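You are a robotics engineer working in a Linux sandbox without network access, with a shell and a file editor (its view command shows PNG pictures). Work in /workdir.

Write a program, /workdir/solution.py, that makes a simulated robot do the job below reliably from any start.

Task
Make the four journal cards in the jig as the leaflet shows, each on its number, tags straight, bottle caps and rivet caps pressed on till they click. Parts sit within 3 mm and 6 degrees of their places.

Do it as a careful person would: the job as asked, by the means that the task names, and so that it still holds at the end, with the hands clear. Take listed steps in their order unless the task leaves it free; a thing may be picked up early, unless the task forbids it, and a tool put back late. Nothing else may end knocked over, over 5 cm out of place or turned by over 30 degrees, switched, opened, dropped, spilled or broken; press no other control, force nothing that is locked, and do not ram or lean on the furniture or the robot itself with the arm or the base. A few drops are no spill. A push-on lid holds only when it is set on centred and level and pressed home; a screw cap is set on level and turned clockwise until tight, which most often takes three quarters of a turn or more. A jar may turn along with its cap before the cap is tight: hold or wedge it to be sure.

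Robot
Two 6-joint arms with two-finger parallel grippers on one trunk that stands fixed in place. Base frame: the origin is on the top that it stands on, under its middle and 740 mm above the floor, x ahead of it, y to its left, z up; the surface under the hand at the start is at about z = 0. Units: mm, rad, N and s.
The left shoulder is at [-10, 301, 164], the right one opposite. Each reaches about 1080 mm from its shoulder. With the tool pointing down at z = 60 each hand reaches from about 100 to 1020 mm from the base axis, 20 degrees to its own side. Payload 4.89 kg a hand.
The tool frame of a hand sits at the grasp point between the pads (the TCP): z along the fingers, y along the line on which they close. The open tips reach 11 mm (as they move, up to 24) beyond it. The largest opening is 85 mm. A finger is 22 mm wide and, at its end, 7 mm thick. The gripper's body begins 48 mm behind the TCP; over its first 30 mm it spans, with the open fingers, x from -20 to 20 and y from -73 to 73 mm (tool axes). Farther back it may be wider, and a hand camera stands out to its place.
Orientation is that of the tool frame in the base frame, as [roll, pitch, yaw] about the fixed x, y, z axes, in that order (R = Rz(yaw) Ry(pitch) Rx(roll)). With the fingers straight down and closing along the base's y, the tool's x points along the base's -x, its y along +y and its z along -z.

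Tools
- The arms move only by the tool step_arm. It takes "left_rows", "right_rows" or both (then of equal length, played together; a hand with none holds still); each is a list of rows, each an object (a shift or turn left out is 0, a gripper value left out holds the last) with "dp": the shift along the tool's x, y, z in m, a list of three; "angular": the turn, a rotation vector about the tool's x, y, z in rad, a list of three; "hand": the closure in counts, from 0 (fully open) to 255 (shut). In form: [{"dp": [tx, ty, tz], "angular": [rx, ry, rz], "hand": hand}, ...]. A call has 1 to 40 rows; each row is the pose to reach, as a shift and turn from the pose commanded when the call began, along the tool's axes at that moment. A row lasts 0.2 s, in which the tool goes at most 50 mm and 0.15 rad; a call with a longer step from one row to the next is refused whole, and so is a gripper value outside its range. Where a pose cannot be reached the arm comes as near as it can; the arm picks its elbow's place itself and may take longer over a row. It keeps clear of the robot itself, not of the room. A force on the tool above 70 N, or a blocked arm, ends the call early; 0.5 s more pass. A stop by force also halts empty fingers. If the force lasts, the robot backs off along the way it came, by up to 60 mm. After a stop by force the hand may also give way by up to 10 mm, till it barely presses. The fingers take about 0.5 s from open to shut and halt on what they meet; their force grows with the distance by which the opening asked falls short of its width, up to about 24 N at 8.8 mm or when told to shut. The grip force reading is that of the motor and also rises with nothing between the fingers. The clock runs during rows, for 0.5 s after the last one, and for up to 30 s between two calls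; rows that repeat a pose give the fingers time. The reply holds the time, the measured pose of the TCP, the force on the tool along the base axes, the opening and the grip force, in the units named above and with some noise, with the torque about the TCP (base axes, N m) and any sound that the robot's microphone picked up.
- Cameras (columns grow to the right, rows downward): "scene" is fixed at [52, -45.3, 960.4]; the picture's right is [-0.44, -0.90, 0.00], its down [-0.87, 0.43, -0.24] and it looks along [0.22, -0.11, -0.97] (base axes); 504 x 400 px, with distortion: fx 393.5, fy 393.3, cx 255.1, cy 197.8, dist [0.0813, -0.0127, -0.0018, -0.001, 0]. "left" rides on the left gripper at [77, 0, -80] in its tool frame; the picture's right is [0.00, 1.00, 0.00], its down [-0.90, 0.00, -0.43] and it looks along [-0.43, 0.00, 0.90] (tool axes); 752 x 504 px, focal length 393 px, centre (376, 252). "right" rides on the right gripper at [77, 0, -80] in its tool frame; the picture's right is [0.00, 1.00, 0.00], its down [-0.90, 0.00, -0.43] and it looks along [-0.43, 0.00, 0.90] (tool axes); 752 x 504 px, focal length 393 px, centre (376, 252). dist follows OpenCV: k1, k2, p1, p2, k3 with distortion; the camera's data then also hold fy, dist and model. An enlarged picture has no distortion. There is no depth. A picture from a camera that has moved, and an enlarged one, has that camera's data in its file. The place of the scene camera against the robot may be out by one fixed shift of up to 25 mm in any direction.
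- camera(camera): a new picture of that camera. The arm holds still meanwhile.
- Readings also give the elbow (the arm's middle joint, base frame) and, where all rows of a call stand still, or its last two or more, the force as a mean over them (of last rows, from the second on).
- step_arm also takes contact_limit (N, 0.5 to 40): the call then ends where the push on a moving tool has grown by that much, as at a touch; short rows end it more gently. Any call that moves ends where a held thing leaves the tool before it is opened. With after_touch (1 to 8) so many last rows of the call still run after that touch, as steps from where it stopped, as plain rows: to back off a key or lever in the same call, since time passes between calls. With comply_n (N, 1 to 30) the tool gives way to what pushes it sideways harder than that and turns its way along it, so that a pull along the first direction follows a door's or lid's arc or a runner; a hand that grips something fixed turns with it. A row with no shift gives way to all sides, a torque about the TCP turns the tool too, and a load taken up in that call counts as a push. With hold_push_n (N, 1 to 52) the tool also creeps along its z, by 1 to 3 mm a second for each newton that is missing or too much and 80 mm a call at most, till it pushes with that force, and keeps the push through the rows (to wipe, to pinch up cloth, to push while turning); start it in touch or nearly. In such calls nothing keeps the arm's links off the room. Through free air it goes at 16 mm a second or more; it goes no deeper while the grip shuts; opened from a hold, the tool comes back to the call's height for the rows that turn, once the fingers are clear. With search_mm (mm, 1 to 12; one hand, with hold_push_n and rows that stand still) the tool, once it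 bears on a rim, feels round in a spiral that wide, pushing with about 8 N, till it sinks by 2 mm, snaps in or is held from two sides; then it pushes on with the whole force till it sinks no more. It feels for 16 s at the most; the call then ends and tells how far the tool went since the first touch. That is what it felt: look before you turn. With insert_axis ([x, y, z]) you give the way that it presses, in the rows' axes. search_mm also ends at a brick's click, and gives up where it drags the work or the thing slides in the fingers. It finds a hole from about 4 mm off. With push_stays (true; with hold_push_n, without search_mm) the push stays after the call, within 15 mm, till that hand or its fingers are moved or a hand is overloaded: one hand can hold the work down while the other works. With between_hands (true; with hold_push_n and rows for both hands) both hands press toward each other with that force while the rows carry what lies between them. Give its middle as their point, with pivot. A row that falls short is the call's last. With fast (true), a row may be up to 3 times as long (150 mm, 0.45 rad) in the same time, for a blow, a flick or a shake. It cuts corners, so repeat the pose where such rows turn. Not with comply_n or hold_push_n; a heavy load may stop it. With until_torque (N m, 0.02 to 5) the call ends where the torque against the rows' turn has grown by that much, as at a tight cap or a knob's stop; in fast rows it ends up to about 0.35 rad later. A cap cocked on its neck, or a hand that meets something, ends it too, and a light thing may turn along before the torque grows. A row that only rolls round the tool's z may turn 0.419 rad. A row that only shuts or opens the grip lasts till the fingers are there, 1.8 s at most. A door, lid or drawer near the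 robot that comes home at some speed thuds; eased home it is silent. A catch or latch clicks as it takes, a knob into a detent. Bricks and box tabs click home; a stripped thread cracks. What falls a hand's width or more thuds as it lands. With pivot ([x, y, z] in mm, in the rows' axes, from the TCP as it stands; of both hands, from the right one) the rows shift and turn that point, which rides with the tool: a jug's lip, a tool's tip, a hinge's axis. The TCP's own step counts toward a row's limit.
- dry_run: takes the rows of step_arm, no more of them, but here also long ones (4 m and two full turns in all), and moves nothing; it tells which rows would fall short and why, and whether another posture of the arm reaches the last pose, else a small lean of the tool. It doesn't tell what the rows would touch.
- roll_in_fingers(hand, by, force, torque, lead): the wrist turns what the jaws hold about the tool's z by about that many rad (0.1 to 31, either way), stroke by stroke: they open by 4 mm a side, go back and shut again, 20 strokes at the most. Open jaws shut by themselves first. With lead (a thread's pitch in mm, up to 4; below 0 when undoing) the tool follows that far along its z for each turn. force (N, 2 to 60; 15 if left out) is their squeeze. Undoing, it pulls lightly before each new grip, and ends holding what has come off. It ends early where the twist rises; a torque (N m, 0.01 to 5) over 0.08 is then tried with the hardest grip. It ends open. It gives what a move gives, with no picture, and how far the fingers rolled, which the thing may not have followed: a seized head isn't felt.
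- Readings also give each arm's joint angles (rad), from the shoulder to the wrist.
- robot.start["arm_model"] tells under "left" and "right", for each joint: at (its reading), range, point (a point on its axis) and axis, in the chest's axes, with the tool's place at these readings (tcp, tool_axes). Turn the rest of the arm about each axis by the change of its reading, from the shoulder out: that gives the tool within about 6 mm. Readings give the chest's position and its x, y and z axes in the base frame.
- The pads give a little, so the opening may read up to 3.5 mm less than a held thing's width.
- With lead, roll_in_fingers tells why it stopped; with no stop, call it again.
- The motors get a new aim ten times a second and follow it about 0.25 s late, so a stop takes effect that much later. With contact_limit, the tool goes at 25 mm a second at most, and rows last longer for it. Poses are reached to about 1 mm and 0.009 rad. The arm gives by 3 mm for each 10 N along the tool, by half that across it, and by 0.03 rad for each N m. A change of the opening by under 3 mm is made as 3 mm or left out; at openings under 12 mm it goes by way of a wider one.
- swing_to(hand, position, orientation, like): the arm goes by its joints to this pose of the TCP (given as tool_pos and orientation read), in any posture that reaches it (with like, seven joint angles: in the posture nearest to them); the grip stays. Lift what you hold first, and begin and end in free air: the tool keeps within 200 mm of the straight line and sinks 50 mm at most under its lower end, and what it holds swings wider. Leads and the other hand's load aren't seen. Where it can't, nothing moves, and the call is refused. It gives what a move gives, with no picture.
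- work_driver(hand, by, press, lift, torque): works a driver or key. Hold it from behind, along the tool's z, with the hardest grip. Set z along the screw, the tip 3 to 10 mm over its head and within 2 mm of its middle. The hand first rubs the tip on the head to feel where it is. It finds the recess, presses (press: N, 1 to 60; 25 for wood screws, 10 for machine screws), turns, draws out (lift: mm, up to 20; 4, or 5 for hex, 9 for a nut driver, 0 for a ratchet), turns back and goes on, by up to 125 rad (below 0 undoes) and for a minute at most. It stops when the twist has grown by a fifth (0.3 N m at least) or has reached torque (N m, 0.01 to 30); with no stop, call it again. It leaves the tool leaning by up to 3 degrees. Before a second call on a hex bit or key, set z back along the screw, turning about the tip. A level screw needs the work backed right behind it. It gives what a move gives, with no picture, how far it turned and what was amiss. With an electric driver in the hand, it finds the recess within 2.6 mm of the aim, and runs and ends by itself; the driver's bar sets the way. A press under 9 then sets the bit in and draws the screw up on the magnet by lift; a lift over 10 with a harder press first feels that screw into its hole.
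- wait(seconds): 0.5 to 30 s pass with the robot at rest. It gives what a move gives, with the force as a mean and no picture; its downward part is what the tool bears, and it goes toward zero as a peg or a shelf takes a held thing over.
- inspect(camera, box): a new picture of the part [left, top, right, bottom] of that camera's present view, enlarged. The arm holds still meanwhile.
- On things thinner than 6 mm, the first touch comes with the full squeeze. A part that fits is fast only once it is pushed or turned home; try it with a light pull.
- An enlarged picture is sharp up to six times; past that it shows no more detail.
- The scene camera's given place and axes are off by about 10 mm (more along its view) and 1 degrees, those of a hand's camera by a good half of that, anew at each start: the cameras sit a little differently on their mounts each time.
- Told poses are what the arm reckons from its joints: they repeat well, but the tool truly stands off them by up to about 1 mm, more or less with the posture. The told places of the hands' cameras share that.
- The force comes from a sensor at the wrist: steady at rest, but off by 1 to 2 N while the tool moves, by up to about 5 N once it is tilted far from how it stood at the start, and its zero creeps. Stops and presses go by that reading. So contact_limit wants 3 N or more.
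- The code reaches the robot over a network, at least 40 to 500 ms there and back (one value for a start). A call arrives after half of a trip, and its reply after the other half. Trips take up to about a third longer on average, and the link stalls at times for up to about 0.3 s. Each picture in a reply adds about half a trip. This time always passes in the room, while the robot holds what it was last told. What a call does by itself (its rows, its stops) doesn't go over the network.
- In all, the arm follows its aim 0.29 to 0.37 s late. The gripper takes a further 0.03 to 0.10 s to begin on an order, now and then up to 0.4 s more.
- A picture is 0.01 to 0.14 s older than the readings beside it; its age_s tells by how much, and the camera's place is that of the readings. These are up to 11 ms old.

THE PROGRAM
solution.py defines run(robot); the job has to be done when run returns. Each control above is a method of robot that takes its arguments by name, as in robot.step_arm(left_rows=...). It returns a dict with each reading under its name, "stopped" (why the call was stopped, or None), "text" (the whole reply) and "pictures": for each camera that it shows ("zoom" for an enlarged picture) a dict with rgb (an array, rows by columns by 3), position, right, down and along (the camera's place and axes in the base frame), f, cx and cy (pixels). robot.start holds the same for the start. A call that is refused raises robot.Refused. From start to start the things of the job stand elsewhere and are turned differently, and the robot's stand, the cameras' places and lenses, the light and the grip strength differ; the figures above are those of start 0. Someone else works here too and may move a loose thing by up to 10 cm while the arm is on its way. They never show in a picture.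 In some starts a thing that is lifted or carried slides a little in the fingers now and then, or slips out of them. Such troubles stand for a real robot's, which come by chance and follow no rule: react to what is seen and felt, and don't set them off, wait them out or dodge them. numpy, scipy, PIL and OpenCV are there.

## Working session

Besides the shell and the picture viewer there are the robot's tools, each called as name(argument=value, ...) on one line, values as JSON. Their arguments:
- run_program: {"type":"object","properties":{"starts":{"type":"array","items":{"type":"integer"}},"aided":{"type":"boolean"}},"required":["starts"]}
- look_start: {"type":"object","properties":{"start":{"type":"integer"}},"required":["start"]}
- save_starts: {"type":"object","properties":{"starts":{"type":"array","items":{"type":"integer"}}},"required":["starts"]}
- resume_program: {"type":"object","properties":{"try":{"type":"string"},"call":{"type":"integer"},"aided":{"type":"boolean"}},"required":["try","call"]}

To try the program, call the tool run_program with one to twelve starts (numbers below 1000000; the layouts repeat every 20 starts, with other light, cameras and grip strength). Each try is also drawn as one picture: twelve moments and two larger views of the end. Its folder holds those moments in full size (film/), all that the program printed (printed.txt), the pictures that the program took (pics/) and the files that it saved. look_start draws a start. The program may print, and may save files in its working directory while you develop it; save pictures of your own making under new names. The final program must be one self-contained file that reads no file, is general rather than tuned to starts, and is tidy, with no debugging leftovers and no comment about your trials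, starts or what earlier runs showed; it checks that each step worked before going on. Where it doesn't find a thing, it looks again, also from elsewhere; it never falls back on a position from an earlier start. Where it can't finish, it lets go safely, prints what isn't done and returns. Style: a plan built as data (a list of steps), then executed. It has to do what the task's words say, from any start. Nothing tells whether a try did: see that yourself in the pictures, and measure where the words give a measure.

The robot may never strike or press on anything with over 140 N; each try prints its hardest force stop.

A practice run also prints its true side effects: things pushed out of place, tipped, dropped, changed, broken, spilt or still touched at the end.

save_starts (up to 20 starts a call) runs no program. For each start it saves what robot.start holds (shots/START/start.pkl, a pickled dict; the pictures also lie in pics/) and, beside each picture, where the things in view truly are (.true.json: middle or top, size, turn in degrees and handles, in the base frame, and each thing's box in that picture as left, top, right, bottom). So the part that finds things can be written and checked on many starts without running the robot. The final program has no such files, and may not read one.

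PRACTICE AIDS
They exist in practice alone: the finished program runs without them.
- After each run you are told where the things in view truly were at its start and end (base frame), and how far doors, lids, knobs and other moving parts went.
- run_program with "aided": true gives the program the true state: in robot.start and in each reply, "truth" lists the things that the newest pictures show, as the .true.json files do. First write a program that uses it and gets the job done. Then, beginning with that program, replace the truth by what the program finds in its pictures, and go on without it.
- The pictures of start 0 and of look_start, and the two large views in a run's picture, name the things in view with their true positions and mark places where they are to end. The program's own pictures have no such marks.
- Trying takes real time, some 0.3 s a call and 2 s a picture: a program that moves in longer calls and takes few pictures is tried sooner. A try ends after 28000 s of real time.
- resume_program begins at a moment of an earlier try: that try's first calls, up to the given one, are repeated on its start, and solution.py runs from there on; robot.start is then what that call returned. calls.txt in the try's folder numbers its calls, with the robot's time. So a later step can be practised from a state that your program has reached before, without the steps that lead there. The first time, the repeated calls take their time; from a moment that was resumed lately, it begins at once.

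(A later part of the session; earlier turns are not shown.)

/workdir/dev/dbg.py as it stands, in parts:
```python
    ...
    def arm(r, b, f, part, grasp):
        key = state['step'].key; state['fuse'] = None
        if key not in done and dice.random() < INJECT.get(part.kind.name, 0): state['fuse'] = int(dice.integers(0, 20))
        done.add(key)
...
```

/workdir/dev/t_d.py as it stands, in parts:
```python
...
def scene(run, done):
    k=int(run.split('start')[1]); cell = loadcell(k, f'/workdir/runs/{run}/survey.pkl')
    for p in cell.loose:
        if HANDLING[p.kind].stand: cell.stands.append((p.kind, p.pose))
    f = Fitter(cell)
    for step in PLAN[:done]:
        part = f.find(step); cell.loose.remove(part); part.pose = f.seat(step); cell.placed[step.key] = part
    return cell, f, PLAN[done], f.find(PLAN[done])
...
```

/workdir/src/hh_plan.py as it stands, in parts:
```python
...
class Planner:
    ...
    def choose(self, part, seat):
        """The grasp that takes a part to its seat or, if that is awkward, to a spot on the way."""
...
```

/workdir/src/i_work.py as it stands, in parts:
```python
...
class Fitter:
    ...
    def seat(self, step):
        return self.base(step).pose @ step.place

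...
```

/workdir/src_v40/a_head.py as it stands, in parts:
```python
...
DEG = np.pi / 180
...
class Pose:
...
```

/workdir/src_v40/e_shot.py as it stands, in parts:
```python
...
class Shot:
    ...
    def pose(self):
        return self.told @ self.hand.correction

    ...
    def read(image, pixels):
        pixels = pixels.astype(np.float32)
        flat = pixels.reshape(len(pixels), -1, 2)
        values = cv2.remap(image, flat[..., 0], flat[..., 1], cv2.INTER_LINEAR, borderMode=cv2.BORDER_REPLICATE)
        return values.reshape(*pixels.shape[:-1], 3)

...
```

run_program(starts=[235,241,242,243,244,245,246,247,248,249,250,255])

```text
start 235: the program ran to its end; ended at 1377 s after 641 calls; force stops 0; side effects: none; picture: runs/042_start235/film.png
truly, at the start (base frame, mm): number eight card middle [350.0, 156.0, 23.0], turned -91.0 degrees; yellow daisy middle [301.0, -323.0, 19.0], turned -92.0 degrees; wish tag middle [418.0, 144.0, 19.0], turned -91.0 degrees; number five card middle [264.0, 157.0, 23.0], turned -91.0 degrees; white daisy middle [437.0, -329.0, 19.0], turned -92.0 degrees; wish tag middle [416.0, 54.0, 19.0], turned -91.0 degrees; number three card middle [348.0, 44.0, 23.0], turned -91.0 degrees; orange daisy middle [233.0, -321.0, 19.0], turned -92.0 degrees; wish tag middle [468.0, 143.0, 19.0], turned -91.0 degrees; number nine card middle [262.0, 45.0, 23.0], turned -91.0 degrees; pink daisy middle [369.0, -326.0, 19.0], turned -92.0 degrees; wish tag middle [466.0, 53.0, 19.0], turned -91.0 degrees; navy bottle cap middle [231.0, -387.0, 19.0], turned -92.0 degrees; brass rivet cap middle [612.0, -435.0, 5.0], turned 159.0 degrees; navy bottle cap middle [299.0, -389.0, 19.0], turned -92.0 degrees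; brass rivet cap middle [226.0, -210.0, 5.0], turned 42.0 degrees
truly, at the end (base frame, mm): number eight card middle [381.0, -105.0, 26.0], turned -90.0 degrees; yellow daisy middle [382.0, -85.0, 25.0], turned -90.0 degrees; wish tag middle [274.0, -127.0, 25.0], turned -91.0 degrees; number five card middle [382.0, -215.0, 26.0], turned -90.0 degrees; white daisy middle [381.0, -195.0, 25.0], turned -90.0 degrees; wish tag middle [367.0, -128.0, 25.0], turned -88.0 degrees; number three card middle [290.0, -105.0, 26.0], turned -90.0 degrees; orange daisy middle [290.0, -85.0, 25.0], turned -90.0 degrees; wish tag middle [275.0, -238.0, 25.0], turned -90.0 degrees; number nine card middle [290.0, -215.0, 26.0], turned -90.0 degrees; pink daisy middle [289.0, -195.0, 25.0], turned -90.0 degrees; wish tag middle [367.0, -238.0, 25.0], turned -89.0 degrees; navy bottle cap middle [290.0, -195.0, 30.0], turned -90.0 degrees; brass rivet cap middle [275.0, -226.0, 31.0], turned 19.0 degrees; navy bottle cap middle [290.0, -85.0, 30.0], turned -90.0 degrees; brass rivet cap middle [366.0, -116.0, 31.0], turned -48.0 degrees
Mishap: tag on card 5 (the tag did not settle in its place).
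All four cards are made.
troubles 1 real 1069

start 241: the program ran to its end; ended at 999 s after 572 calls; force stops 0; side effects: none; picture: runs/042_start241/film.png
truly, at the start (base frame, mm): number eight card middle [340.0, 145.0, 23.0], turned -85.0 degrees; yellow daisy middle [248.0, -324.0, 19.0], turned -95.0 degrees; wish tag middle [408.0, 140.0, 19.0], turned -85.0 degrees; number five card middle [254.0, 137.0, 23.0], turned -85.0 degrees; white daisy middle [383.0, -335.0, 19.0], turned -95.0 degrees; wish tag middle [416.0, 50.0, 19.0], turned -85.0 degrees; number three card middle [350.0, 33.0, 23.0], turned -85.0 degrees; orange daisy middle [180.0, -318.0, 19.0], turned -95.0 degrees; wish tag middle [458.0, 145.0, 19.0], turned -85.0 degrees; number nine card middle [264.0, 25.0, 23.0], turned -85.0 degrees; pink daisy middle [316.0, -329.0, 19.0], turned -95.0 degrees; wish tag middle [466.0, 55.0, 19.0], turned -85.0 degrees; navy bottle cap middle [175.0, -384.0, 19.0], turned -95.0 degrees; brass rivet cap middle [528.0, -420.0, 5.0], turned 73.0 degrees; navy bottle cap middle [242.0, -389.0, 19.0], turned -95.0 degrees; brass rivet cap middle [119.0, -160.0, 5.0], turned 22.0 degrees
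truly, at the end (base frame, mm): number eight card middle [382.0, -105.0, 26.0], turned -90.0 degrees; yellow daisy middle [382.0, -85.0, 25.0], turned -91.0 degrees; wish tag middle [275.0, -128.0, 25.0], turned -90.0 degrees; number five card middle [382.0, -215.0, 26.0], turned -90.0 degrees; white daisy middle [382.0, -195.0, 25.0], turned -92.0 degrees; wish tag middle [366.0, -128.0, 25.0], turned -90.0 degrees; number three card middle [290.0, -105.0, 26.0], turned -90.0 degrees; orange daisy middle [289.0, -85.0, 25.0], turned -90.0 degrees; wish tag middle [274.0, -237.0, 25.0], turned -90.0 degrees; number nine card middle [290.0, -214.0, 26.0], turned -90.0 degrees; pink daisy middle [290.0, -194.0, 25.0], turned -90.0 degrees; wish tag middle [367.0, -238.0, 25.0], turned -89.0 degrees; navy bottle cap middle [290.0, -194.0, 30.0], turned -86.0 degrees; brass rivet cap middle [275.0, -225.0, 31.0], turned 103.0 degrees; navy bottle cap middle [290.0, -85.0, 30.0], turned -90.0 degrees; brass rivet cap middle [275.0, -116.0, 31.0], turned -71.0 degrees
All four cards are made.
troubles 0 real 785

start 242: the program ran to its end; ended at 1506 s after 705 calls; force stops 0; side effects: none; picture: runs/042_start242/film.png
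truly, at the start (base frame, mm): number eight card middle [356.0, 151.0, 23.0], turned -91.0 degrees; yellow daisy middle [316.0, -337.0, 19.0], turned -90.0 degrees; wish tag middle [424.0, 139.0, 19.0], turned -91.0 degrees; number five card middle [270.0, 152.0, 23.0], turned -91.0 degrees; white daisy middle [452.0, -337.0, 19.0], turned -90.0 degrees; wish tag middle [423.0, 49.0, 19.0], turned -91.0 degrees; number three card middle [355.0, 39.0, 23.0], turned -91.0 degrees; orange daisy middle [248.0, -337.0, 19.0], turned -90.0 degrees; wish tag middle [474.0, 139.0, 19.0], turned -91.0 degrees; number nine card middle [269.0, 40.0, 23.0], turned -91.0 degrees; pink daisy middle [384.0, -337.0, 19.0], turned -90.0 degrees; wish tag middle [473.0, 49.0, 19.0], turned -91.0 degrees; navy bottle cap middle [248.0, -403.0, 19.0], turned -90.0 degrees; navy bottle cap middle [316.0, -403.0, 19.0], turned -90.0 degrees; brass rivet cap middle [472.0, -248.0, 5.0], turned 79.0 degrees; navy bottle cap middle [384.0, -403.0, 19.0], turned -90.0 degrees
truly, at the end (base frame, mm): number eight card middle [381.0, -104.0, 26.0], turned -90.0 degrees; yellow daisy middle [382.0, -84.0, 25.0], turned -90.0 degrees; wish tag middle [275.0, -128.0, 25.0], turned -90.0 degrees; number five card middle [382.0, -214.0, 26.0], turned -90.0 degrees; white daisy middle [382.0, -194.0, 25.0], turned -91.0 degrees; wish tag middle [366.0, -127.0, 25.0], turned -91.0 degrees; number three card middle [289.0, -105.0, 26.0], turned -90.0 degrees; orange daisy middle [289.0, -85.0, 25.0], turned -91.0 degrees; wish tag middle [275.0, -238.0, 25.0], turned -89.0 degrees; number nine card middle [289.0, -215.0, 26.0], turned -90.0 degrees; pink daisy middle [289.0, -195.0, 25.0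], turned -91.0 degrees; wish tag middle [366.0, -237.0, 25.0], turned -93.0 degrees; navy bottle cap middle [289.0, -85.0, 30.0], turned -91.0 degrees; brass rivet cap middle [367.0, -225.0, 31.0], turned -137.0 degrees; navy bottle cap middle [382.0, -194.0, 30.0], turned -91.0 degrees; brass rivet cap middle [366.0, -115.0, 31.0], turned -10.0 degrees
Mishap: rivet cap on card 3 (the rivet cap is not in the fingers).
Mishap: rivet cap on card 3 (the rivet cap is not where it was).
Mishap: rivet cap on card 3 (the fingers met something on their way to the rivet cap).
All four cards are made.
troubles 6 real 1226

start 243: the program ran to its end; ended at 1134 s after 624 calls; force stops 0; side effects: none; picture: runs/042_start243/film.png
truly, at the start (base frame, mm): number eight card middle [279.0, 137.0, 23.0], turned -87.0 degrees; yellow daisy middle [316.0, -337.0, 19.0], turned -90.0 degrees; wish tag middle [347.0, 129.0, 19.0], turned -87.0 degrees; number five card middle [193.0, 133.0, 23.0], turned -87.0 degrees; white daisy middle [452.0, -337.0, 19.0], turned -90.0 degrees; wish tag middle [351.0, 39.0, 19.0], turned -87.0 degrees; number three card middle [284.0, 25.0, 23.0], turned -87.0 degrees; orange daisy middle [248.0, -337.0, 19.0], turned -90.0 degrees; wish tag middle [397.0, 131.0, 19.0], turned -87.0 degrees; number nine card middle [198.0, 21.0, 23.0], turned -87.0 degrees; pink daisy middle [384.0, -337.0, 19.0], turned -90.0 degrees; wish tag middle [401.0, 41.0, 19.0], turned -87.0 degrees; navy bottle cap middle [248.0, -403.0, 19.0], turned -90.0 degrees; brass rivet cap middle [493.0, -183.0, 5.0], turned 70.0 degrees; navy bottle cap middle [316.0, -403.0, 19.0], turned -90.0 degrees; brass rivet cap middle [490.0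, -282.0, 5.0], turned -145.0 degrees
truly, at the end (base frame, mm): number eight card middle [382.0, -105.0, 26.0], turned -90.0 degrees; yellow daisy middle [382.0, -85.0, 25.0], turned -90.0 degrees; wish tag middle [274.0, -127.0, 25.0], turned -91.0 degrees; number five card middle [382.0, -215.0, 26.0], turned -90.0 degrees; white daisy middle [382.0, -195.0, 25.0], turned -90.0 degrees; wish tag middle [366.0, -127.0, 25.0], turned -90.0 degrees; number three card middle [290.0, -104.0, 26.0], turned -90.0 degrees; orange daisy middle [290.0, -84.0, 25.0], turned -90.0 degrees; wish tag middle [274.0, -238.0, 25.0], turned -90.0 degrees; number nine card middle [289.0, -215.0, 26.0], turned -90.0 degrees; pink daisy middle [289.0, -194.0, 25.0], turned -91.0 degrees; wish tag middle [366.0, -238.0, 25.0], turned -90.0 degrees; navy bottle cap middle [289.0, -84.0, 30.0], turned -88.0 degrees; brass rivet cap middle [367.0, -116.0, 31.0], turned -14.0 degrees; navy bottle cap middle [382.0, -195.0, 30.0], turned -89.0 degrees; brass rivet cap middle [367.0, -226.0, 31.0], turned 121.0 degrees
Mishap: rivet cap on card 8 (the fingers did not close squarely on the rivet cap).
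Mishap: rivet cap on card 8 (the rivet cap is not where it was).
All four cards are made.
troubles 2 real 960

start 244: the program ran to its end; ended at 1262 s after 611 calls; force stops 0; side effects: none; picture: runs/042_start244/film.png
truly, at the start (base frame, mm): number eight card middle [289.0, 141.0, 23.0], turned -85.0 degrees; yellow daisy middle [281.0, -353.0, 19.0], turned -94.0 degrees; wish tag middle [358.0, 136.0, 19.0], turned -85.0 degrees; number five card middle [204.0, 134.0, 23.0], turned -85.0 degrees; white daisy middle [416.0, -362.0, 19.0], turned -94.0 degrees; wish tag middle [366.0, 46.0, 19.0], turned -85.0 degrees; number three card middle [299.0, 30.0, 23.0], turned -85.0 degrees; orange daisy middle [213.0, -348.0, 19.0], turned -94.0 degrees; wish tag middle [408.0, 140.0, 19.0], turned -85.0 degrees; number nine card middle [214.0, 22.0, 23.0], turned -85.0 degrees; pink daisy middle [348.0, -357.0, 19.0], turned -94.0 degrees; wish tag middle [416.0, 51.0, 19.0], turned -85.0 degrees; navy bottle cap middle [208.0, -414.0, 19.0], turned -94.0 degrees; brass rivet cap middle [528.0, -446.0, 5.0], turned 47.0 degrees; navy bottle cap middle [276.0, -419.0, 19.0], turned -94.0 degrees; brass rivet cap middle [457.0, -121.0, 5.0], turned -88.0 degrees
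truly, at the end (base frame, mm): number eight card middle [381.0, -104.0, 26.0], turned -90.0 degrees; yellow daisy middle [381.0, -85.0, 25.0], turned -90.0 degrees; wish tag middle [275.0, -128.0, 25.0], turned -90.0 degrees; number five card middle [381.0, -214.0, 26.0], turned -90.0 degrees; white daisy middle [381.0, -194.0, 25.0], turned -90.0 degrees; wish tag middle [366.0, -127.0, 25.0], turned -91.0 degrees; number three card middle [289.0, -105.0, 26.0], turned -90.0 degrees; orange daisy middle [289.0, -85.0, 25.0], turned -60.0 degrees; wish tag middle [274.0, -238.0, 25.0], turned -88.0 degrees; number nine card middle [289.0, -214.0, 26.0], turned -90.0 degrees; pink daisy middle [289.0, -195.0, 25.0], turned -90.0 degrees; wish tag middle [367.0, -237.0, 25.0], turned -90.0 degrees; navy bottle cap middle [289.0, -194.0, 30.0], turned -91.0 degrees; brass rivet cap middle [274.0, -225.0, 31.0], turned -41.0 degrees; navy bottle cap middle [289.0, -85.0, 30.0], turned -89.0 degrees; brass rivet cap middle [366.0, -115.0, 31.0], turned -175.0 degrees
All four cards are made.
troubles 0 real 968

start 245: the program ran to its end; ended at 1219 s after 620 calls; force stops 0; side effects: none; picture: runs/042_start245/film.png
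truly, at the start (base frame, mm): number eight card middle [312.0, -45.0, 23.0], turned -96.0 degrees; yellow daisy middle [325.0, -563.0, 19.0], turned -85.0 degrees; wish tag middle [378.0, -63.0, 19.0], turned -96.0 degrees; number five card middle [226.0, -37.0, 23.0], turned -96.0 degrees; white daisy middle [460.0, -551.0, 19.0], turned -85.0 degrees; wish tag middle [369.0, -153.0, 19.0], turned -96.0 degrees; number three card middle [301.0, -157.0, 23.0], turned -96.0 degrees; orange daisy middle [257.0, -569.0, 19.0], turned -85.0 degrees; wish tag middle [428.0, -68.0, 19.0], turned -96.0 degrees; number nine card middle [215.0, -148.0, 23.0], turned -96.0 degrees; pink daisy middle [392.0, -557.0, 19.0], turned -85.0 degrees; wish tag middle [419.0, -158.0, 19.0], turned -96.0 degrees; navy bottle cap middle [263.0, -635.0, 19.0], turned -85.0 degrees; brass rivet cap middle [420.0, -671.0, 14.0], turned -95.0 degrees; navy bottle cap middle [330.0, -629.0, 19.0], turned -85.0 degrees; brass rivet cap middle [147.0, -638.0, 5.0], turned -38.0 degrees
truly, at the end (base frame, mm): number eight card middle [382.0, -305.0, 26.0], turned -90.0 degrees; yellow daisy middle [382.0, -285.0, 25.0], turned -90.0 degrees; wish tag middle [275.0, -328.0, 25.0], turned -89.0 degrees; number five card middle [382.0, -415.0, 26.0], turned -90.0 degrees; white daisy middle [382.0, -395.0, 25.0], turned -90.0 degrees; wish tag middle [367.0, -327.0, 25.0], turned -89.0 degrees; number three card middle [289.0, -305.0, 26.0], turned -90.0 degrees; orange daisy middle [290.0, -285.0, 25.0], turned -90.0 degrees; wish tag middle [274.0, -437.0, 25.0], turned -89.0 degrees; number nine card middle [289.0, -414.0, 26.0], turned -90.0 degrees; pink daisy middle [289.0, -395.0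, 25.0], turned -90.0 degrees; wish tag middle [366.0, -438.0, 25.0], turned -90.0 degrees; navy bottle cap middle [289.0, -394.0, 30.0], turned -90.0 degrees; brass rivet cap middle [367.0, -426.0, 31.0], turned 178.0 degrees; navy bottle cap middle [289.0, -285.0, 30.0], turned -91.0 degrees; brass rivet cap middle [274.0, -316.0, 31.0], turned 75.0 degrees
Mishap: card 8 (the card 8 is not in the fingers).
Mishap: rivet cap on card 9 (the rivet cap is not in the fingers).
All four cards are made.
troubles 8 real 964

start 246: the program ran to its end; ended at 1096 s after 619 calls; force stops 0; side effects: none; picture: runs/042_start246/film.png
truly, at the start (base frame, mm): number eight card middle [222.0, 143.0, 23.0], turned -90.0 degrees; yellow daisy middle [241.0, -340.0, 19.0], turned -86.0 degrees; wish tag middle [290.0, 133.0, 19.0], turned -90.0 degrees; number five card middle [136.0, 143.0, 23.0], turned -90.0 degrees; white daisy middle [377.0, -330.0, 19.0], turned -86.0 degrees; wish tag middle [290.0, 43.0, 19.0], turned -90.0 degrees; number three card middle [223.0, 31.0, 23.0], turned -90.0 degrees; orange daisy middle [173.0, -345.0, 19.0], turned -86.0 degrees; wish tag middle [340.0, 133.0, 19.0], turned -90.0 degrees; number nine card middle [137.0, 31.0, 23.0], turned -90.0 degrees; pink daisy middle [309.0, -335.0, 19.0], turned -86.0 degrees; wish tag middle [340.0, 43.0, 19.0], turned -90.0 degrees; navy bottle cap middle [178.0, -411.0, 19.0], turned -86.0 degrees; brass rivet cap middle [206.0, -250.0, 5.0], turned -172.0 degrees; navy bottle cap middle [246.0, -406.0, 19.0], turned -86.0 degrees; navy bottle cap middle [314.0, -401.0, 19.0], turned -86.0 degrees
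truly, at the end (base frame, mm): number eight card middle [381.0, -104.0, 26.0], turned -90.0 degrees; yellow daisy middle [380.0, -84.0, 25.0], turned -90.0 degrees; wish tag middle [275.0, -128.0, 25.0], turned -90.0 degrees; number five card middle [381.0, -215.0, 26.0], turned -90.0 degrees; white daisy middle [381.0, -194.0, 25.0], turned -90.0 degrees; wish tag middle [367.0, -237.0, 25.0], turned -88.0 degrees; number three card middle [289.0, -105.0, 26.0], turned -90.0 degrees; orange daisy middle [289.0, -85.0, 25.0], turned -90.0 degrees; wish tag middle [274.0, -238.0, 25.0], turned -91.0 degrees; number nine card middle [290.0, -215.0, 26.0], turned -90.0 degrees; pink daisy middle [290.0, -195.0, 25.0], turned -90.0 degrees; wish tag middle [366.0, -127.0, 25.0], turned -90.0 degrees; navy bottle cap middle [289.0, -195.0, 30.0], turned -85.0 degrees; brass rivet cap middle [366.0, -226.0, 31.0], turned 98.0 degrees; navy bottle cap middle [289.0, -85.0, 30.0], turned -91.0 degrees; brass rivet cap middle [366.0, -115.0, 31.0], turned 157.0 degrees
Mishap: bottle cap on card 8 (the bottle cap sits askew in the fingers).
Mishap: bottle cap on card 8 (the bottle cap sits askew in the fingers).
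All four cards are made.
troubles 2 real 929

start 247: the program ran to its end; ended at 1280 s after 614 calls; force stops 0; side effects: none; picture: runs/042_start247/film.png
truly, at the start (base frame, mm): number eight card middle [347.0, 150.0, 23.0], turned -94.0 degrees; yellow daisy middle [325.0, -324.0, 19.0], turned -92.0 degrees; wish tag middle [415.0, 135.0, 19.0], turned -94.0 degrees; number five card middle [262.0, 156.0, 23.0], turned -94.0 degrees; white daisy middle [461.0, -329.0, 19.0], turned -92.0 degrees; wish tag middle [409.0, 45.0, 19.0], turned -94.0 degrees; number three card middle [340.0, 38.0, 23.0], turned -94.0 degrees; orange daisy middle [257.0, -322.0, 19.0], turned -92.0 degrees; wish tag middle [464.0, 131.0, 19.0], turned -94.0 degrees; number nine card middle [254.0, 44.0, 23.0], turned -94.0 degrees; pink daisy middle [393.0, -327.0, 19.0], turned -92.0 degrees; wish tag middle [458.0, 41.0, 19.0], turned -94.0 degrees; navy bottle cap middle [255.0, -388.0, 19.0], turned -92.0 degrees; brass rivet cap middle [163.0, -195.0, 5.0], turned -20.0 degrees; navy bottle cap middle [323.0, -390.0, 19.0], turned -92.0 degrees; brass rivet cap middle [445.0, -525.0, 5.0], turned 75.0 degrees
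truly, at the end (base frame, mm): number eight card middle [381.0, -104.0, 26.0], turned -90.0 degrees; yellow daisy middle [381.0, -85.0, 25.0], turned -91.0 degrees; wish tag middle [274.0, -127.0, 25.0], turned -90.0 degrees; number five card middle [382.0, -215.0, 26.0], turned -90.0 degrees; white daisy middle [382.0, -195.0, 25.0], turned -92.0 degrees; wish tag middle [366.0, -127.0, 25.0], turned -90.0 degrees; number three card middle [289.0, -104.0, 26.0], turned -90.0 degrees; orange daisy middle [290.0, -84.0, 25.0], turned -91.0 degrees; wish tag middle [274.0, -238.0, 25.0], turned -92.0 degrees; number nine card middle [290.0, -215.0, 26.0], turned -90.0 degrees; pink daisy middle [290.0, -194.0, 25.0], turned -90.0 degrees; wish tag middle [367.0, -238.0, 25.0], turned -89.0 degrees; navy bottle cap middle [289.0, -84.0, 30.0], turned -91.0 degrees; brass rivet cap middle [275.0, -226.0, 31.0], turned -115.0 degrees; navy bottle cap middle [382.0, -195.0, 30.0], turned -97.0 degrees; brass rivet cap middle [274.0, -115.0, 31.0], turned -13.0 degrees
Mishap: rivet cap on card 8 (the rivet cap is not where it was).
All four cards are made.
troubles 1 real 1048

start 248: the program ran to its end; ended at 1047 s after 577 calls; force stops 0; side effects: none; picture: runs/042_start248/film.png
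truly, at the start (base frame, mm): number eight card middle [314.0, -144.0, 23.0], turned -94.0 degrees; yellow daisy middle [235.0, -652.0, 19.0], turned -96.0 degrees; wish tag middle [381.0, -160.0, 19.0], turned -94.0 degrees; number five card middle [228.0, -138.0, 23.0], turned -94.0 degrees; white daisy middle [370.0, -667.0, 19.0], turned -96.0 degrees; wish tag middle [374.0, -250.0, 19.0], turned -94.0 degrees; number three card middle [306.0, -256.0, 23.0], turned -94.0 degrees; orange daisy middle [167.0, -645.0, 19.0], turned -96.0 degrees; wish tag middle [431.0, -164.0, 19.0], turned -94.0 degrees; number nine card middle [220.0, -250.0, 23.0], turned -94.0 degrees; pink daisy middle [302.0, -660.0, 19.0], turned -96.0 degrees; wish tag middle [424.0, -254.0, 19.0], turned -94.0 degrees; navy bottle cap middle [160.0, -711.0, 19.0], turned -96.0 degrees; navy bottle cap middle [227.0, -718.0, 19.0], turned -96.0 degrees; brass rivet cap middle [442.0, -665.0, 5.0], turned -108.0 degrees; navy bottle cap middle [295.0, -725.0, 19.0], turned -96.0 degrees
truly, at the end (base frame, mm): number eight card middle [381.0, -404.0, 26.0], turned -90.0 degrees; yellow daisy middle [382.0, -385.0, 25.0], turned -90.0 degrees; wish tag middle [274.0, -428.0, 25.0], turned -91.0 degrees; number five card middle [382.0, -514.0, 26.0], turned -90.0 degrees; white daisy middle [382.0, -494.0, 25.0], turned -91.0 degrees; wish tag middle [366.0, -427.0, 25.0], turned -91.0 degrees; number three card middle [290.0, -404.0, 26.0], turned -90.0 degrees; orange daisy middle [290.0, -384.0, 25.0], turned -89.0 degrees; wish tag middle [274.0, -537.0, 25.0], turned -90.0 degrees; number nine card middle [289.0, -514.0, 26.0], turned -90.0 degrees; pink daisy middle [289.0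, -493.0, 25.0], turned -89.0 degrees; wish tag middle [367.0, -537.0, 25.0], turned -90.0 degrees; navy bottle cap middle [289.0, -494.0, 30.0], turned -91.0 degrees; brass rivet cap middle [275.0, -415.0, 31.0], turned 15.0 degrees; navy bottle cap middle [290.0, -384.0, 30.0], turned -91.0 degrees; brass rivet cap middle [274.0, -525.0, 31.0], turned 162.0 degrees
All four cards are made.
troubles 0 real 757

start 249: the program ran to its end; ended at 1179 s after 587 calls; force stops 0; side effects: none; picture: runs/042_start249/film.png
truly, at the start (base frame, mm): number eight card middle [365.0, -59.0, 23.0], turned -94.0 degrees; yellow daisy middle [335.0, -565.0, 19.0], turned -90.0 degrees; wish tag middle [432.0, -74.0, 19.0], turned -94.0 degrees; number five card middle [280.0, -52.0, 23.0], turned -94.0 degrees; white daisy middle [471.0, -564.0, 19.0], turned -90.0 degrees; wish tag middle [426.0, -164.0, 19.0], turned -94.0 degrees; number three card middle [357.0, -170.0, 23.0], turned -94.0 degrees; orange daisy middle [267.0, -566.0, 19.0], turned -90.0 degrees; wish tag middle [482.0, -78.0, 19.0], turned -94.0 degrees; number nine card middle [271.0, -164.0, 23.0], turned -94.0 degrees; pink daisy middle [403.0, -565.0, 19.0], turned -90.0 degrees; wish tag middle [476.0, -168.0, 19.0], turned -94.0 degrees; navy bottle cap middle [267.0, -632.0, 19.0], turned -90.0 degrees; brass rivet cap middle [567.0, -673.0, 5.0], turned -81.0 degrees; navy bottle cap middle [335.0, -631.0, 19.0], turned -90.0 degrees; brass rivet cap middle [308.0, -670.0, 14.0], turned 58.0 degrees
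truly, at the end (base frame, mm): number eight card middle [382.0, -305.0, 26.0], turned -90.0 degrees; yellow daisy middle [382.0, -285.0, 25.0], turned -89.0 degrees; wish tag middle [274.0, -328.0, 25.0], turned -91.0 degrees; number five card middle [382.0, -415.0, 26.0], turned -90.0 degrees; white daisy middle [382.0, -395.0, 25.0], turned -90.0 degrees; wish tag middle [366.0, -328.0, 25.0], turned -92.0 degrees; number three card middle [290.0, -305.0, 26.0], turned -90.0 degrees; orange daisy middle [290.0, -285.0, 25.0], turned -90.0 degrees; wish tag middle [275.0, -438.0, 25.0], turned -91.0 degrees; number nine card middle [290.0, -415.0, 26.0], turned -90.0 degrees; pink daisy middle [290.0, -395.0, 25.0], turned -90.0 degrees; wish tag middle [367.0, -438.0, 25.0], turned -90.0 degrees; navy bottle cap middle [290.0, -285.0, 30.0], turned -86.0 degrees; brass rivet cap middle [275.0, -426.0, 31.0], turned -170.0 degrees; navy bottle cap middle [382.0, -395.0, 30.0], turned -93.0 degrees; brass rivet cap middle [367.0, -426.0, 31.0], turned -15.0 degrees
Mishap: card 3 (the card 3 did not settle in its place).
All four cards are made.
troubles 1 real 975

start 250: the program ran to its end; ended at 1239 s after 608 calls; force stops 0; side effects: none; picture: runs/042_start250/film.png
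truly, at the start (base frame, mm): number eight card middle [337.0, -139.0, 23.0], turned -91.0 degrees; yellow daisy middle [316.0, -637.0, 19.0], turned -90.0 degrees; wish tag middle [405.0, -152.0, 19.0], turned -91.0 degrees; white daisy middle [452.0, -637.0, 19.0], turned -90.0 degrees; wish tag middle [403.0, -242.0, 19.0], turned -91.0 degrees; number three card middle [334.0, -251.0, 23.0], turned -91.0 degrees; orange daisy middle [248.0, -637.0, 19.0], turned -90.0 degrees; wish tag middle [455.0, -153.0, 19.0], turned -91.0 degrees; pink daisy middle [384.0, -637.0, 19.0], turned -90.0 degrees; wish tag middle [453.0, -243.0, 19.0], turned -91.0 degrees; navy bottle cap middle [248.0, -703.0, 19.0], turned -90.0 degrees; brass rivet cap middle [495.0, -532.0, 5.0], turned 148.0 degrees; navy bottle cap middle [316.0, -703.0, 19.0], turned -90.0 degrees; brass rivet cap middle [423.0, -769.0, 14.0], turned 41.0 degrees; navy bottle cap middle [384.0, -703.0, 19.0], turned -90.0 degrees; brass rivet cap middle [142.0, -737.0, 5.0], turned 146.0 degrees
truly, at the end (base frame, mm): number eight card middle [382.0, -405.0, 26.0], turned -90.0 degrees; yellow daisy middle [382.0, -385.0, 25.0], turned -90.0 degrees; wish tag middle [273.0, -428.0, 25.0], turned -90.0 degrees; number five card middle [381.0, -514.0, 26.0], turned -90.0 degrees; white daisy middle [381.0, -494.0, 25.0], turned -90.0 degrees; wish tag middle [366.0, -428.0, 25.0], turned -91.0 degrees; number three card middle [289.0, -405.0, 26.0], turned -90.0 degrees; orange daisy middle [289.0, -385.0, 25.0], turned -90.0 degrees; wish tag middle [274.0, -538.0, 25.0], turned -91.0 degrees; number nine card middle [289.0, -515.0, 26.0], turned -90.0 degrees; pink daisy middle [289.0, -495.0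, 25.0], turned -88.0 degrees; wish tag middle [366.0, -537.0, 25.0], turned -89.0 degrees; navy bottle cap middle [289.0, -385.0, 30.0], turned -90.0 degrees; brass rivet cap middle [367.0, -416.0, 31.0], turned 60.0 degrees; navy bottle cap middle [381.0, -494.0, 30.0], turned -90.0 degrees; brass rivet cap middle [366.0, -525.0, 31.0], turned -49.0 degrees
Mishap: rivet cap on card 5 (the rivet cap is not where it was).
Mishap: rivet cap on card 9 (the right arm has no free way).
All four cards are made.
troubles 2 real 962

start 255: the program ran to its end; ended at 1969 s after 739 calls; force stops 0; side effects: none; picture: runs/042_start255/film.png
truly, at the start (base frame, mm): number eight card middle [350.0, 156.0, 23.0], turned -91.0 degrees; yellow daisy middle [301.0, -323.0, 19.0], turned -92.0 degrees; wish tag middle [418.0, 144.0, 19.0], turned -91.0 degrees; number five card middle [264.0, 157.0, 23.0], turned -91.0 degrees; white daisy middle [437.0, -329.0, 19.0], turned -92.0 degrees; wish tag middle [416.0, 54.0, 19.0], turned -91.0 degrees; number three card middle [348.0, 44.0, 23.0], turned -91.0 degrees; orange daisy middle [233.0, -321.0, 19.0], turned -92.0 degrees; wish tag middle [468.0, 143.0, 19.0], turned -91.0 degrees; number nine card middle [262.0, 45.0, 23.0], turned -91.0 degrees; pink daisy middle [369.0, -326.0, 19.0], turned -92.0 degrees; wish tag middle [466.0, 53.0, 19.0], turned -91.0 degrees; navy bottle cap middle [231.0, -387.0, 19.0], turned -92.0 degrees; brass rivet cap middle [612.0, -435.0, 5.0], turned 159.0 degrees; navy bottle cap middle [299.0, -389.0, 19.0], turned -92.0 degrees; brass rivet cap middle [226.0, -210.0, 5.0], turned 42.0 degrees
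truly, at the end (base frame, mm): number eight card middle [381.0, -105.0, 26.0], turned -90.0 degrees; yellow daisy middle [382.0, -85.0, 25.0], turned -90.0 degrees; wish tag middle [274.0, -127.0, 25.0], turned -90.0 degrees; number five card middle [381.0, -215.0, 26.0], turned -90.0 degrees; white daisy middle [380.0, -195.0, 25.0], turned -90.0 degrees; wish tag middle [367.0, -128.0, 25.0], turned -91.0 degrees; number three card middle [289.0, -105.0, 26.0], turned -90.0 degrees; orange daisy middle [289.0, -84.0, 25.0], turned -90.0 degrees; wish tag middle [274.0, -238.0, 25.0], turned -90.0 degrees; number nine card middle [289.0, -215.0, 26.0], turned -90.0 degrees; pink daisy middle [289.0, -194.0, 25.0], turned -90.0 degrees; wish tag middle [366.0, -237.0, 25.0], turned -90.0 degrees; navy bottle cap middle [289.0, -195.0, 30.0], turned -89.0 degrees; brass rivet cap middle [274.0, -116.0, 31.0], turned -162.0 degrees; navy bottle cap middle [289.0, -85.0, 30.0], turned -105.0 degrees; brass rivet cap middle [366.0, -116.0, 31.0], turned -31.0 degrees
Mishap: card 3 (the card 3 did not settle in its place).
Mishap: bottle cap on card 3 (the bottle cap did not settle in its place).
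Mishap: rivet cap on card 8 (the rivet cap is not in the fingers).
Mishap: rivet cap on card 3 (the fingertips did not come down on the rivet cap).
Mishap: rivet cap on card 3 (the rivet cap is not where it was).
Mishap: rivet cap on card 3 (neither hand can get at the rivet cap).
Mishap: rivet cap on card 9 (neither hand can get at the rivet cap).
Mishap: rivet cap on card 9 (neither hand can get at the rivet cap).
Mishap: rivet cap on card 9 (neither hand can get at the rivet cap).
Mishap: rivet cap on card 9 (neither hand can get at the rivet cap).
Mishap: rivet cap on card 9 (neither hand can get at the rivet cap).
Mishap: rivet cap on card 9 (neither hand can get at the rivet cap).
Mishap: rivet cap on card 9 (neither hand can get at the rivet cap).
Mishap: rivet cap on card 9 (neither hand can get at the rivet cap).
Mishap: rivet cap on card 9 (neither hand can get at the rivet cap).
Mishap: rivet cap on card 9 (neither hand can get at the rivet cap).
Mishap: rivet cap on card 9 (neither hand can get at the rivet cap).
Mishap: rivet cap on card 9 (neither hand can get at the rivet cap).
Mishap: rivet cap on card 9 (neither hand can get at the rivet cap).
Mishap: rivet cap on card 9 (neither hand can get at the rivet cap).
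Mishap: rivet cap on card 9 (neither hand can get at the rivet cap).
Mishap: rivet cap on card 9 (neither hand can get at the rivet cap).
Mishap: rivet cap on card 9 (neither hand can get at the rivet cap).
Mishap: rivet cap on card 9 (neither hand can get at the rivet cap).
Mishap: rivet cap on card 9 (neither hand can get at the rivet cap).
Mishap: rivet cap on card 9 (neither hand can get at the rivet cap).
Mishap: rivet cap on card 9 (neither hand can get at the rivet cap).
Mishap: rivet cap on card 9 (neither hand can get at the rivet cap).
Mishap: rivet cap on card 9 (neither hand can get at the rivet cap).
Mishap: rivet cap on card 9 (neither hand can get at the rivet cap).
Not done: rivet cap on card 9 (neither hand can get at the rivet cap).
troubles 34 real 1890
```

```bash
cd /workdir && grep "back wall" runs/042_start255/log.txt; awk '/== rivet cap on card 3/{f=1} f' runs/042_start255/log.txt | cut -c1-200 | head -24; grep -n -B8 -A3 "did not settle" runs/042_start255/log.txt runs/042_start249/log.txt runs/042_start235/log.txt | cut -d/ -f2- | sed 's/.log.txt//' | grep -v "choose\|pinched\|locate True.*was.*17\." | cut -c1-200
```

```text
[38 79s] back wall 719.7266194357273 side [ 399.   -537.37    0.  ] leaflet [ 510.98 -176.47    0.  ] shot 15
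[517 903s] == rivet cap on card 3 
[522 909s]   locate True rivet cap [ 152.46 -479.2    -0.  ] yaw -2.8 tilt 0.0 was [ 154.19 -473.19    4.  ] shares [0.89, 0.89, 0.79] 52 shots [141, 142] 
[522 909s]   choose left cost 7.4 lean 53 cam down yaw 106 depth 15.2 at 14 open 0  HAUL [ 57.96 -15.53   0.  ] [ 152.46 -479.2    -0.  ] cpu 19.3
[526 936s]   locate True rivet cap [ 152.67 -478.47   -0.  ] yaw -2.8 tilt 0.0 was [ 152.46 -479.2    -0.  ] shares [0.87, 0.87, 0.65] 52 shots [143, 144] 
[531 946s]   feel 4 False settled [ 0.06 -0.37 -0.1 ] 4 end [ 0.06 -0.27  0.13] z 22.5 F [ 0.4 -0.1  1.3]
[531 946s] !! TROUBLE Trouble the fingertips did not come down on the rivet cap | gap 0.0 at [ 167.  -479.9   22.5]
[536 954s]   locate False rivet cap [ 152.67 -478.47   -0.  ] yaw -2.8 tilt 0.0 was [ 152.67 -478.47   -0.  ] shares [0.57, 0.51, 0.51] 340 shots [145, 146] 
[536 954s] !! TROUBLE Trouble the rivet cap is not where it was | gap 85.3 at [ 212.2 -400.   128.7]
[548 993s]   locate True rivet cap [ 155.57 -391.27   -0.  ] yaw -0.6 tilt 0.0 was [ 154.81 -389.8     0.  ] shares [0.75, 0.75, 0.47] 52 shots [149, 150] 
[548 993s]   search found rivet cap [ 155.57 -391.27   -0.  ] yaw -0.6 tilt 0.0  shot 150
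[548 993s] !! TROUBLE Trouble neither hand can get at the rivet cap | gap 85.3 at [ 224.1 -389.9  138.2]
[552 1031s]   locate True rivet cap [ 610.15 -435.28   -0.  ] yaw 0.5 tilt 0.0 was [ 604.3  -431.14    4.  ] shares [0.81, 0.81, 0.49] 52 shots [151, 152] 
[552 1031s]   choose left cost 5.7 lean 53 cam up yaw -93 depth 14.8 at -12 open 0  HAUL [-96.59 -25.88   0.  ] [ 610.15 -435.28   -0.  ] cpu 20.4
[556 1058s]   locate True rivet cap [ 608.58 -435.61   -0.  ] yaw 0.5 tilt 0.0 was [ 610.15 -435.28   -0.  ] shares [0.93, 0.92, 0.7] 52 shots [153, 154] 
[562 1069s]   feel 4 True settled [-0.1  -0.12  0.13] 5 end [-0.2  -0.22  6.36] z 30.7 F [0.6 2.1 0.7]
[580 1104s]   dragged [-96.59 -25.88   0.  ] to [ 513.18 -461.01   -0.  ]
[584 1115s]   locate True rivet cap [ 513.99 -460.82   -0.  ] yaw 0.5 tilt 0.0 was [ 513.18 -461.01   -0.  ] shares [0.72, 0.72, 0.45] 52 shots [155, 156] 
[584 1115s]   choose left cost 8.9 lean 24 cam down yaw 130 depth -0.0 at -3 open 21 grounded direct [ 513.99 -460.82   -0.  ] cpu 1.9
[588 1125s]   locate True rivet cap [ 513.25 -459.75   -0.  ] yaw 0.5 tilt 0.0 was [ 513.99 -460.82   -0.  ] shares [0.84, 0.84, 0.61] 52 shots [157, 158] 
[590 1132s]   feel 4 True settled [-0.25  0.22  0.06] 1 end [-0.08 -0.06  3.03] z 25.7 F [ 0.2  1.7 -0.1]
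[592 1134s]   pinched gap 12.9
[598 1143s]   base card 3 [ 287.18 -104.85   20.  ] yaw -90.3 tilt 0.0 moved [-0.61 -0.25  0.  ] share 1.0 shots [159, 160]
[598 1143s]   gauge d_tool [-0.22 -0.79  0.1 ] rot [ 0.41 -0.    0.92] shares [0.94, 0.94, 0.94, 0.47, 0.6] shot 160 carried [ 259.64 -114.24   55.3 ] yaw 38.8 tilt 0.1 
[600 1147s]   feel 4.5 False settled [-0.06  0.01 -0.3 ] 1 end [-0.16  0.01 -0.7 ] z 53.6 F [-0.3  1.2 -0.4]
042_start255-26-[104 199s]   feel 4 False settled [-0.23 -0.12  0.12] 1 end [-0.03  0.18  0.82] z 34.0 F [0.5 0.8 0.5]
042_start255-28-[110 207s]   base pocket 3 [ 287.6  -102.25   12.  ] yaw -89.9 tilt 0.0 moved [ 0.14  1.68 -0.  ] share 1.0 shots [38, 39]
042_start255-29-[110 207s]   gauge d_tool [-0.52 -0.34  0.  ] rot [ 1.73  0.01 -0.02] shares [0.73, 0.92, 0.91] shot 39 carried [ 286.75 -103.9    65.8 ] yaw -89.8 tilt 1.9 
042_start255-30-[112 211s]   feel 4.5 True settled [-0.02  0.35 -0.1 ] 1 end [-0.22  0.15  3.1 ] z 37.7 F [0.3 0.7 1.3]
042_start255-31-[119 226s]   locate True card 3 [ 287.65 -101.02   22.52] yaw -89.8 tilt 3.2 was [ 286.89 -102.7    20.  ] shares [1.0, 1.0, 1.0] 47 shots [41, 42] 
042_start255-32-[119 226s]   seated False [-1.23  0.05  2.52] yaw 0.0 tilt 3.2 share 0.93 shot 42 
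042_start255:33:[119 226s] !! TROUBLE Trouble the card 3 did not settle in its place | gap 85.3 at [ 318.5 -102.3  167.4]
042_start255-34-[119 226s]   seated False [-1.23  0.05  2.52] yaw 0.0 tilt 3.2 share 0.93 shot 42 
042_start255-36-[123 242s]   locate True card 3 [ 287.31 -101.44   22.27] yaw -89.8 tilt 3.1 was [ 287.65 -101.02   22.52] shares [0.99, 0.99, 0.99] 48 shots [43, 44] 
--
042_start255-113-[284 490s]   locate True bottle cap [ 297.56 -389.45   15.  ] yaw -92.3 tilt 0.0 was [ 296.77 -388.8    15.  ] shares [0.83, 0.83, 0.8] 13 shots [83, 84] 
042_start255-114-[290 500s]   feel 4 False settled [-0.06  0.55 -0.49] 5 end [-0.06 -0.05 -0.29] z 36.5 F [ 0.5  1.  -0.3]
042_start255-116-[296 508s]   base card 3 [ 287.18 -104.     20.  ] yaw -90.0 tilt 0.0 moved [-0.64  0.22 -0.  ] share 1.0 shots [85, 86]
042_start255-117-[296 508s]   gauge d_tool [-1.74 -0.22 -0.  ] rot [-0.44 -1.91 -0.97] shares [0.73, 0.86, 0.86] shot 86 carried [287.93 -86.35  59.7 ] yaw -88.7 tilt 2.3 
042_start255-118-[302 517s]   feel 4.5 False settled [ 0.51  0.23 -0.1 ] 5 end [-0.09  0.63  1.4 ] z 50.7 F [0.5 0.5 2.3]
042_start255-119-[309 526s]   locate True bottle cap [286.53 -82.02  28.75] yaw -91.8 tilt 17.3 was [286.15 -82.29  27.3 ] shares [0.86, 0.85, 0.85] 109 shots [88, 89] 
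042_start255-120-[309 526s]   seated False [-1.98 -0.66  2.75] yaw -1.8 tilt 17.3 share 0.82 shot 89 
042_start255:121:[309 526s] !! TROUBLE Trouble the bottle cap did not settle in its place | gap 85.3 at [253.3 -81.6 178.1]
042_start255-122-[309 526s] == card 3 review
042_start255-123-[313 534s]   locate True card 3 [ 286.82 -104.09   20.  ] yaw -90.0 tilt 0.0 was [ 287.18 -104.     20.  ] shares [0.86, 0.84, 0.84] 11 shots [90, 91] 
042_start255-124-[313 534s]   seated True [ 0.04 -0.79 -0.  ] yaw -0.2 tilt 0.0 share 0.86 shot 91 
--
042_start249-216-[557 1047s]   locate True card 5 [ 381.79 -414.4    20.93] yaw -90.0 tilt 0.5 was [ 382.12 -414.95   20.  ] shares [0.98, 0.98, 0.98] 172 shots [140, 141] 
042_start249-217-[557 1047s]   seated True [0.04 0.47 0.93] yaw 0.0 tilt 0.5 share 0.72 shot 141 
042_start249-218-[557 1047s] == tag on card 5 review
042_start249-219-[561 1078s]   locate True tag [ 366.5  -438.53   23.  ] yaw -89.7 tilt 0.0 was [ 366.47 -438.09   23.  ] shares [0.92, 0.91, 0.91] 5 shots [142, 143] 
042_start249-220-[561 1078s]   seated True [ 1.13 -0.27 -0.86] yaw 0.2 tilt 0.5 share 0.92 shot 143 
042_start249-221-[561 1078s] == card 3 review
042_start249-222-[565 1087s]   locate True card 3 [ 290.2  -303.63   22.05] yaw -90.0 tilt 5.7 was [ 289.62 -303.94   20.  ] shares [0.98, 0.98, 0.98] 170 shots [144, 145] 
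042_start249-223-[565 1087s]   seated False [-1.84  1.1   2.05] yaw -0.0 tilt 5.7 share 0.51 shot 145 
042_start249:224:[565 1087s] !! TROUBLE Trouble the card 3 did not settle in its place | gap 85.1 at [ 274.3 -275.6  167.3]
042_start249-225-[565 1087s]   seated False [-1.84  1.1   2.05] yaw -0.0 tilt 5.7 share 0.51 shot 145 
042_start249-227-[571 1122s]   locate True card 3 [ 289.59 -305.97   20.  ] yaw -90.0 tilt 0.0 was [ 290.2  -303.63   22.05] shares [0.85, 0.84, 0.84] 15 shots [146, 147] 
--
042_start235-219-[607 1264s]   locate True tag [ 366.49 -128.17   23.  ] yaw -88.4 tilt 0.0 was [ 366.29 -127.13   23.  ] shares [0.92, 0.92, 0.92] 5 shots [144, 145] 
042_start235-220-[607 1264s]   seated True [0.1  1.47 0.  ] yaw 1.5 tilt 0.0 share 0.89 shot 145 
042_start235-221-[607 1264s] == card 5 review
042_start235-222-[611 1275s]   locate True card 5 [ 380.28 -215.11   20.  ] yaw -90.0 tilt 0.0 was [ 381.31 -215.28   20.  ] shares [0.7, 0.69, 0.69] 13 shots [146, 147] 
042_start235-223-[611 1275s]   seated True [ 0.26 -1.77  0.  ] yaw 0.1 tilt 0.0 share 0.7 shot 147 
042_start235-224-[611 1275s] == tag on card 5 review
042_start235-225-[615 1282s]   locate True tag [ 367.24 -239.73   20.  ] yaw -89.1 tilt 0.0 was [ 367.81 -238.76   23.  ] shares [0.82, 0.8, 0.8] 29 shots [148, 149] 
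042_start235-226-[615 1282s]   seated False [ 1.61  1.95 -3.  ] yaw 0.8 tilt 0.0 share 0.82 shot 149 
042_start235:227:[615 1282s] !! TROUBLE Trouble the tag did not settle in its place | gap 84.8 at [ 336.1 -238.4  170.5]
042_start235-228-[615 1282s] == card 5 review
042_start235-229-[619 1298s]   locate True card 5 [ 381.  -215.3   20. ] yaw -90.0 tilt 0.0 was [ 380.28 -215.11   20.  ] shares [0.68, 0.68, 0.68] 15 shots [150, 151] 
042_start235-230-[619 1298s]   seated True [ 0.45 -1.05  0.  ] yaw 0.0 tilt 0.0 share 0.68 shot 151 
```

```bash
cd /workdir && cat > dev/t_pol.py <<'E'
exec(open('/workdir/dev/t_d.py').read().split("if __name__")[0])
run, rs, angs = sys.argv[1], eval(sys.argv[2]), eval(sys.argv[3])
cell, f, step, part = scene(run, 18)
cell.loose=[part]
b=cell.hands[0].arm.base
for r in rs:
    row=[]
    for a in angs:
        part.pose=Pose(np.array([b[0]+r*np.cos(a*DEG),b[1]+r*np.sin(a*DEG),0.])); part.rough=False; part.put_off=0
        try:
            g=f.planner.choose(part, f.seat(step)); t=part.pose@g.hold.tool; row.append(f"{g.hand.side[0]}{'D' if g.goal else 'H' if g.haul is not None else 'R'}{g.cost:3.0f}/{180-t.tilt/DEG:2.0f}")
        except Trouble: row.append('   --   ')
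    print(r, *row, flush=True)
E
echo "angles -60 -45 -30 -15 0 15 30 45 60"; time (for r in 160 190 220 250; do echo $r; done | OMP_NUM_THREADS=1 xargs -P 2 -I{} python dev/t_pol.py 042_start255 [{}] "range(-60,61,15)")
grep -h -A12 "not where it was" runs/03[4-9]_*/log.txt runs/04*/log.txt | grep -B12 "search found rivet" | grep "locate False\|search found" | cut -c1-75 | awk '/False/{a=$0} /found/{print substr(a,index(a,"cap")+4,24), "->", substr($0,index($0,"cap")+4,24)}' | sort -u | head -50
```

```text
angles -60 -45 -30 -15 0 15 30 45 60
160    --       --    lR  8/30 lH  4/36 lH  5/33 rH  4/29 rH  3/29 lD  9/18 rD 10/24
190    --       --    lR  6/24 lH  3/28 lH  4/28 rH  4/25    --    lD  8/18 rD  9/18
220    --       --       --    lD  9/18 lH  4/26 rH  6/42 rH  3/31 lD  2/ 0 rD  6/12
250    --       --       --    lD  6/ 6 lH  4/33 rH  7/23 rH  4/27 lD  4/ 0 lD  3/ 0
 -> [ 170.08 -750.55   -0.  
 -> [ 427.31 -302.19   -0.  
 -> [ 600.85 -400.31   -0.  
[ 371.08 -115.44   26.   -> 1 2478s]   search found 
[ 371.08 -115.44   26.   -> [ 445.44 -395.44   -0.  
[ 371.08 -115.44   26.   -> [ 450.83 -133.27   -0.  
[ 371.08 -115.44   26.   -> [ 600.93 -400.32   -0.  
[ 597.87 -396.08    6.5  -> [ 155.57 -391.27   -0.  
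[ 597.87 -396.08    6.5  -> [ 175.93 -485.45    9.  
[ 597.87 -396.08    6.5  -> [ 204.7  -131.38   -0.  
[ 597.87 -396.08    6.5  -> [ 359.95 -423.12    9.  
[ 597.87 -396.08    6.5  -> [ 430.71 -522.26   -0.  
[ 597.87 -396.08    6.5  -> [ 443.03 -124.59   -0.  
[ 597.87 -396.08    6.5  -> [ 443.79 -500.99    6.5 
[ 597.87 -396.08    6.5  -> [ 445.42 -575.06   -0.  
[ 597.87 -396.08    6.5  -> [ 449.92 -590.      9.  
[ 597.87 -396.08    6.5  -> [ 486.35 -175.05   -0.  
[ 597.87 -396.08    6.5  -> [ 503.36 -110.92   -0.  
[ 597.87 -396.08    6.5  -> [ 504.7  -213.78   -0.  
[ 597.87 -396.08    6.5  -> [ 534.94 -498.44   -0.  
[ 597.87 -396.08    6.5  -> [ 599.7  -401.05   -0.  
[ 597.87 -396.08    6.5  -> [ 600.51 -400.36   -0.  
[ 597.87 -396.08    6.5  -> [ 611.78 -435.36   -0.  
[ 597.87 -396.08    6.5  -> [140.13 -78.3   10.  ] y
[ 597.87 -396.08    6.5  -> [193.97 -72.89  -0.  ] y
[ 597.87 -396.08    6.5  -> [496.13 -47.65  -0.  ] y
[ 600.85 -400.31   -0.   -> [ 484.01 -159.21   -0.  
[ 600.85 -400.31   -0.   -> [ 544.5  -401.31   -0.  
[ 600.85 -400.31   -0.   -> [ 600.32 -400.45   -0.  
[ 600.85 -400.31   -0.   -> [129.09 -34.74  -0.  ] y
real	3m7.142s
user	6m2.130s
sys	0m7.256s
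```

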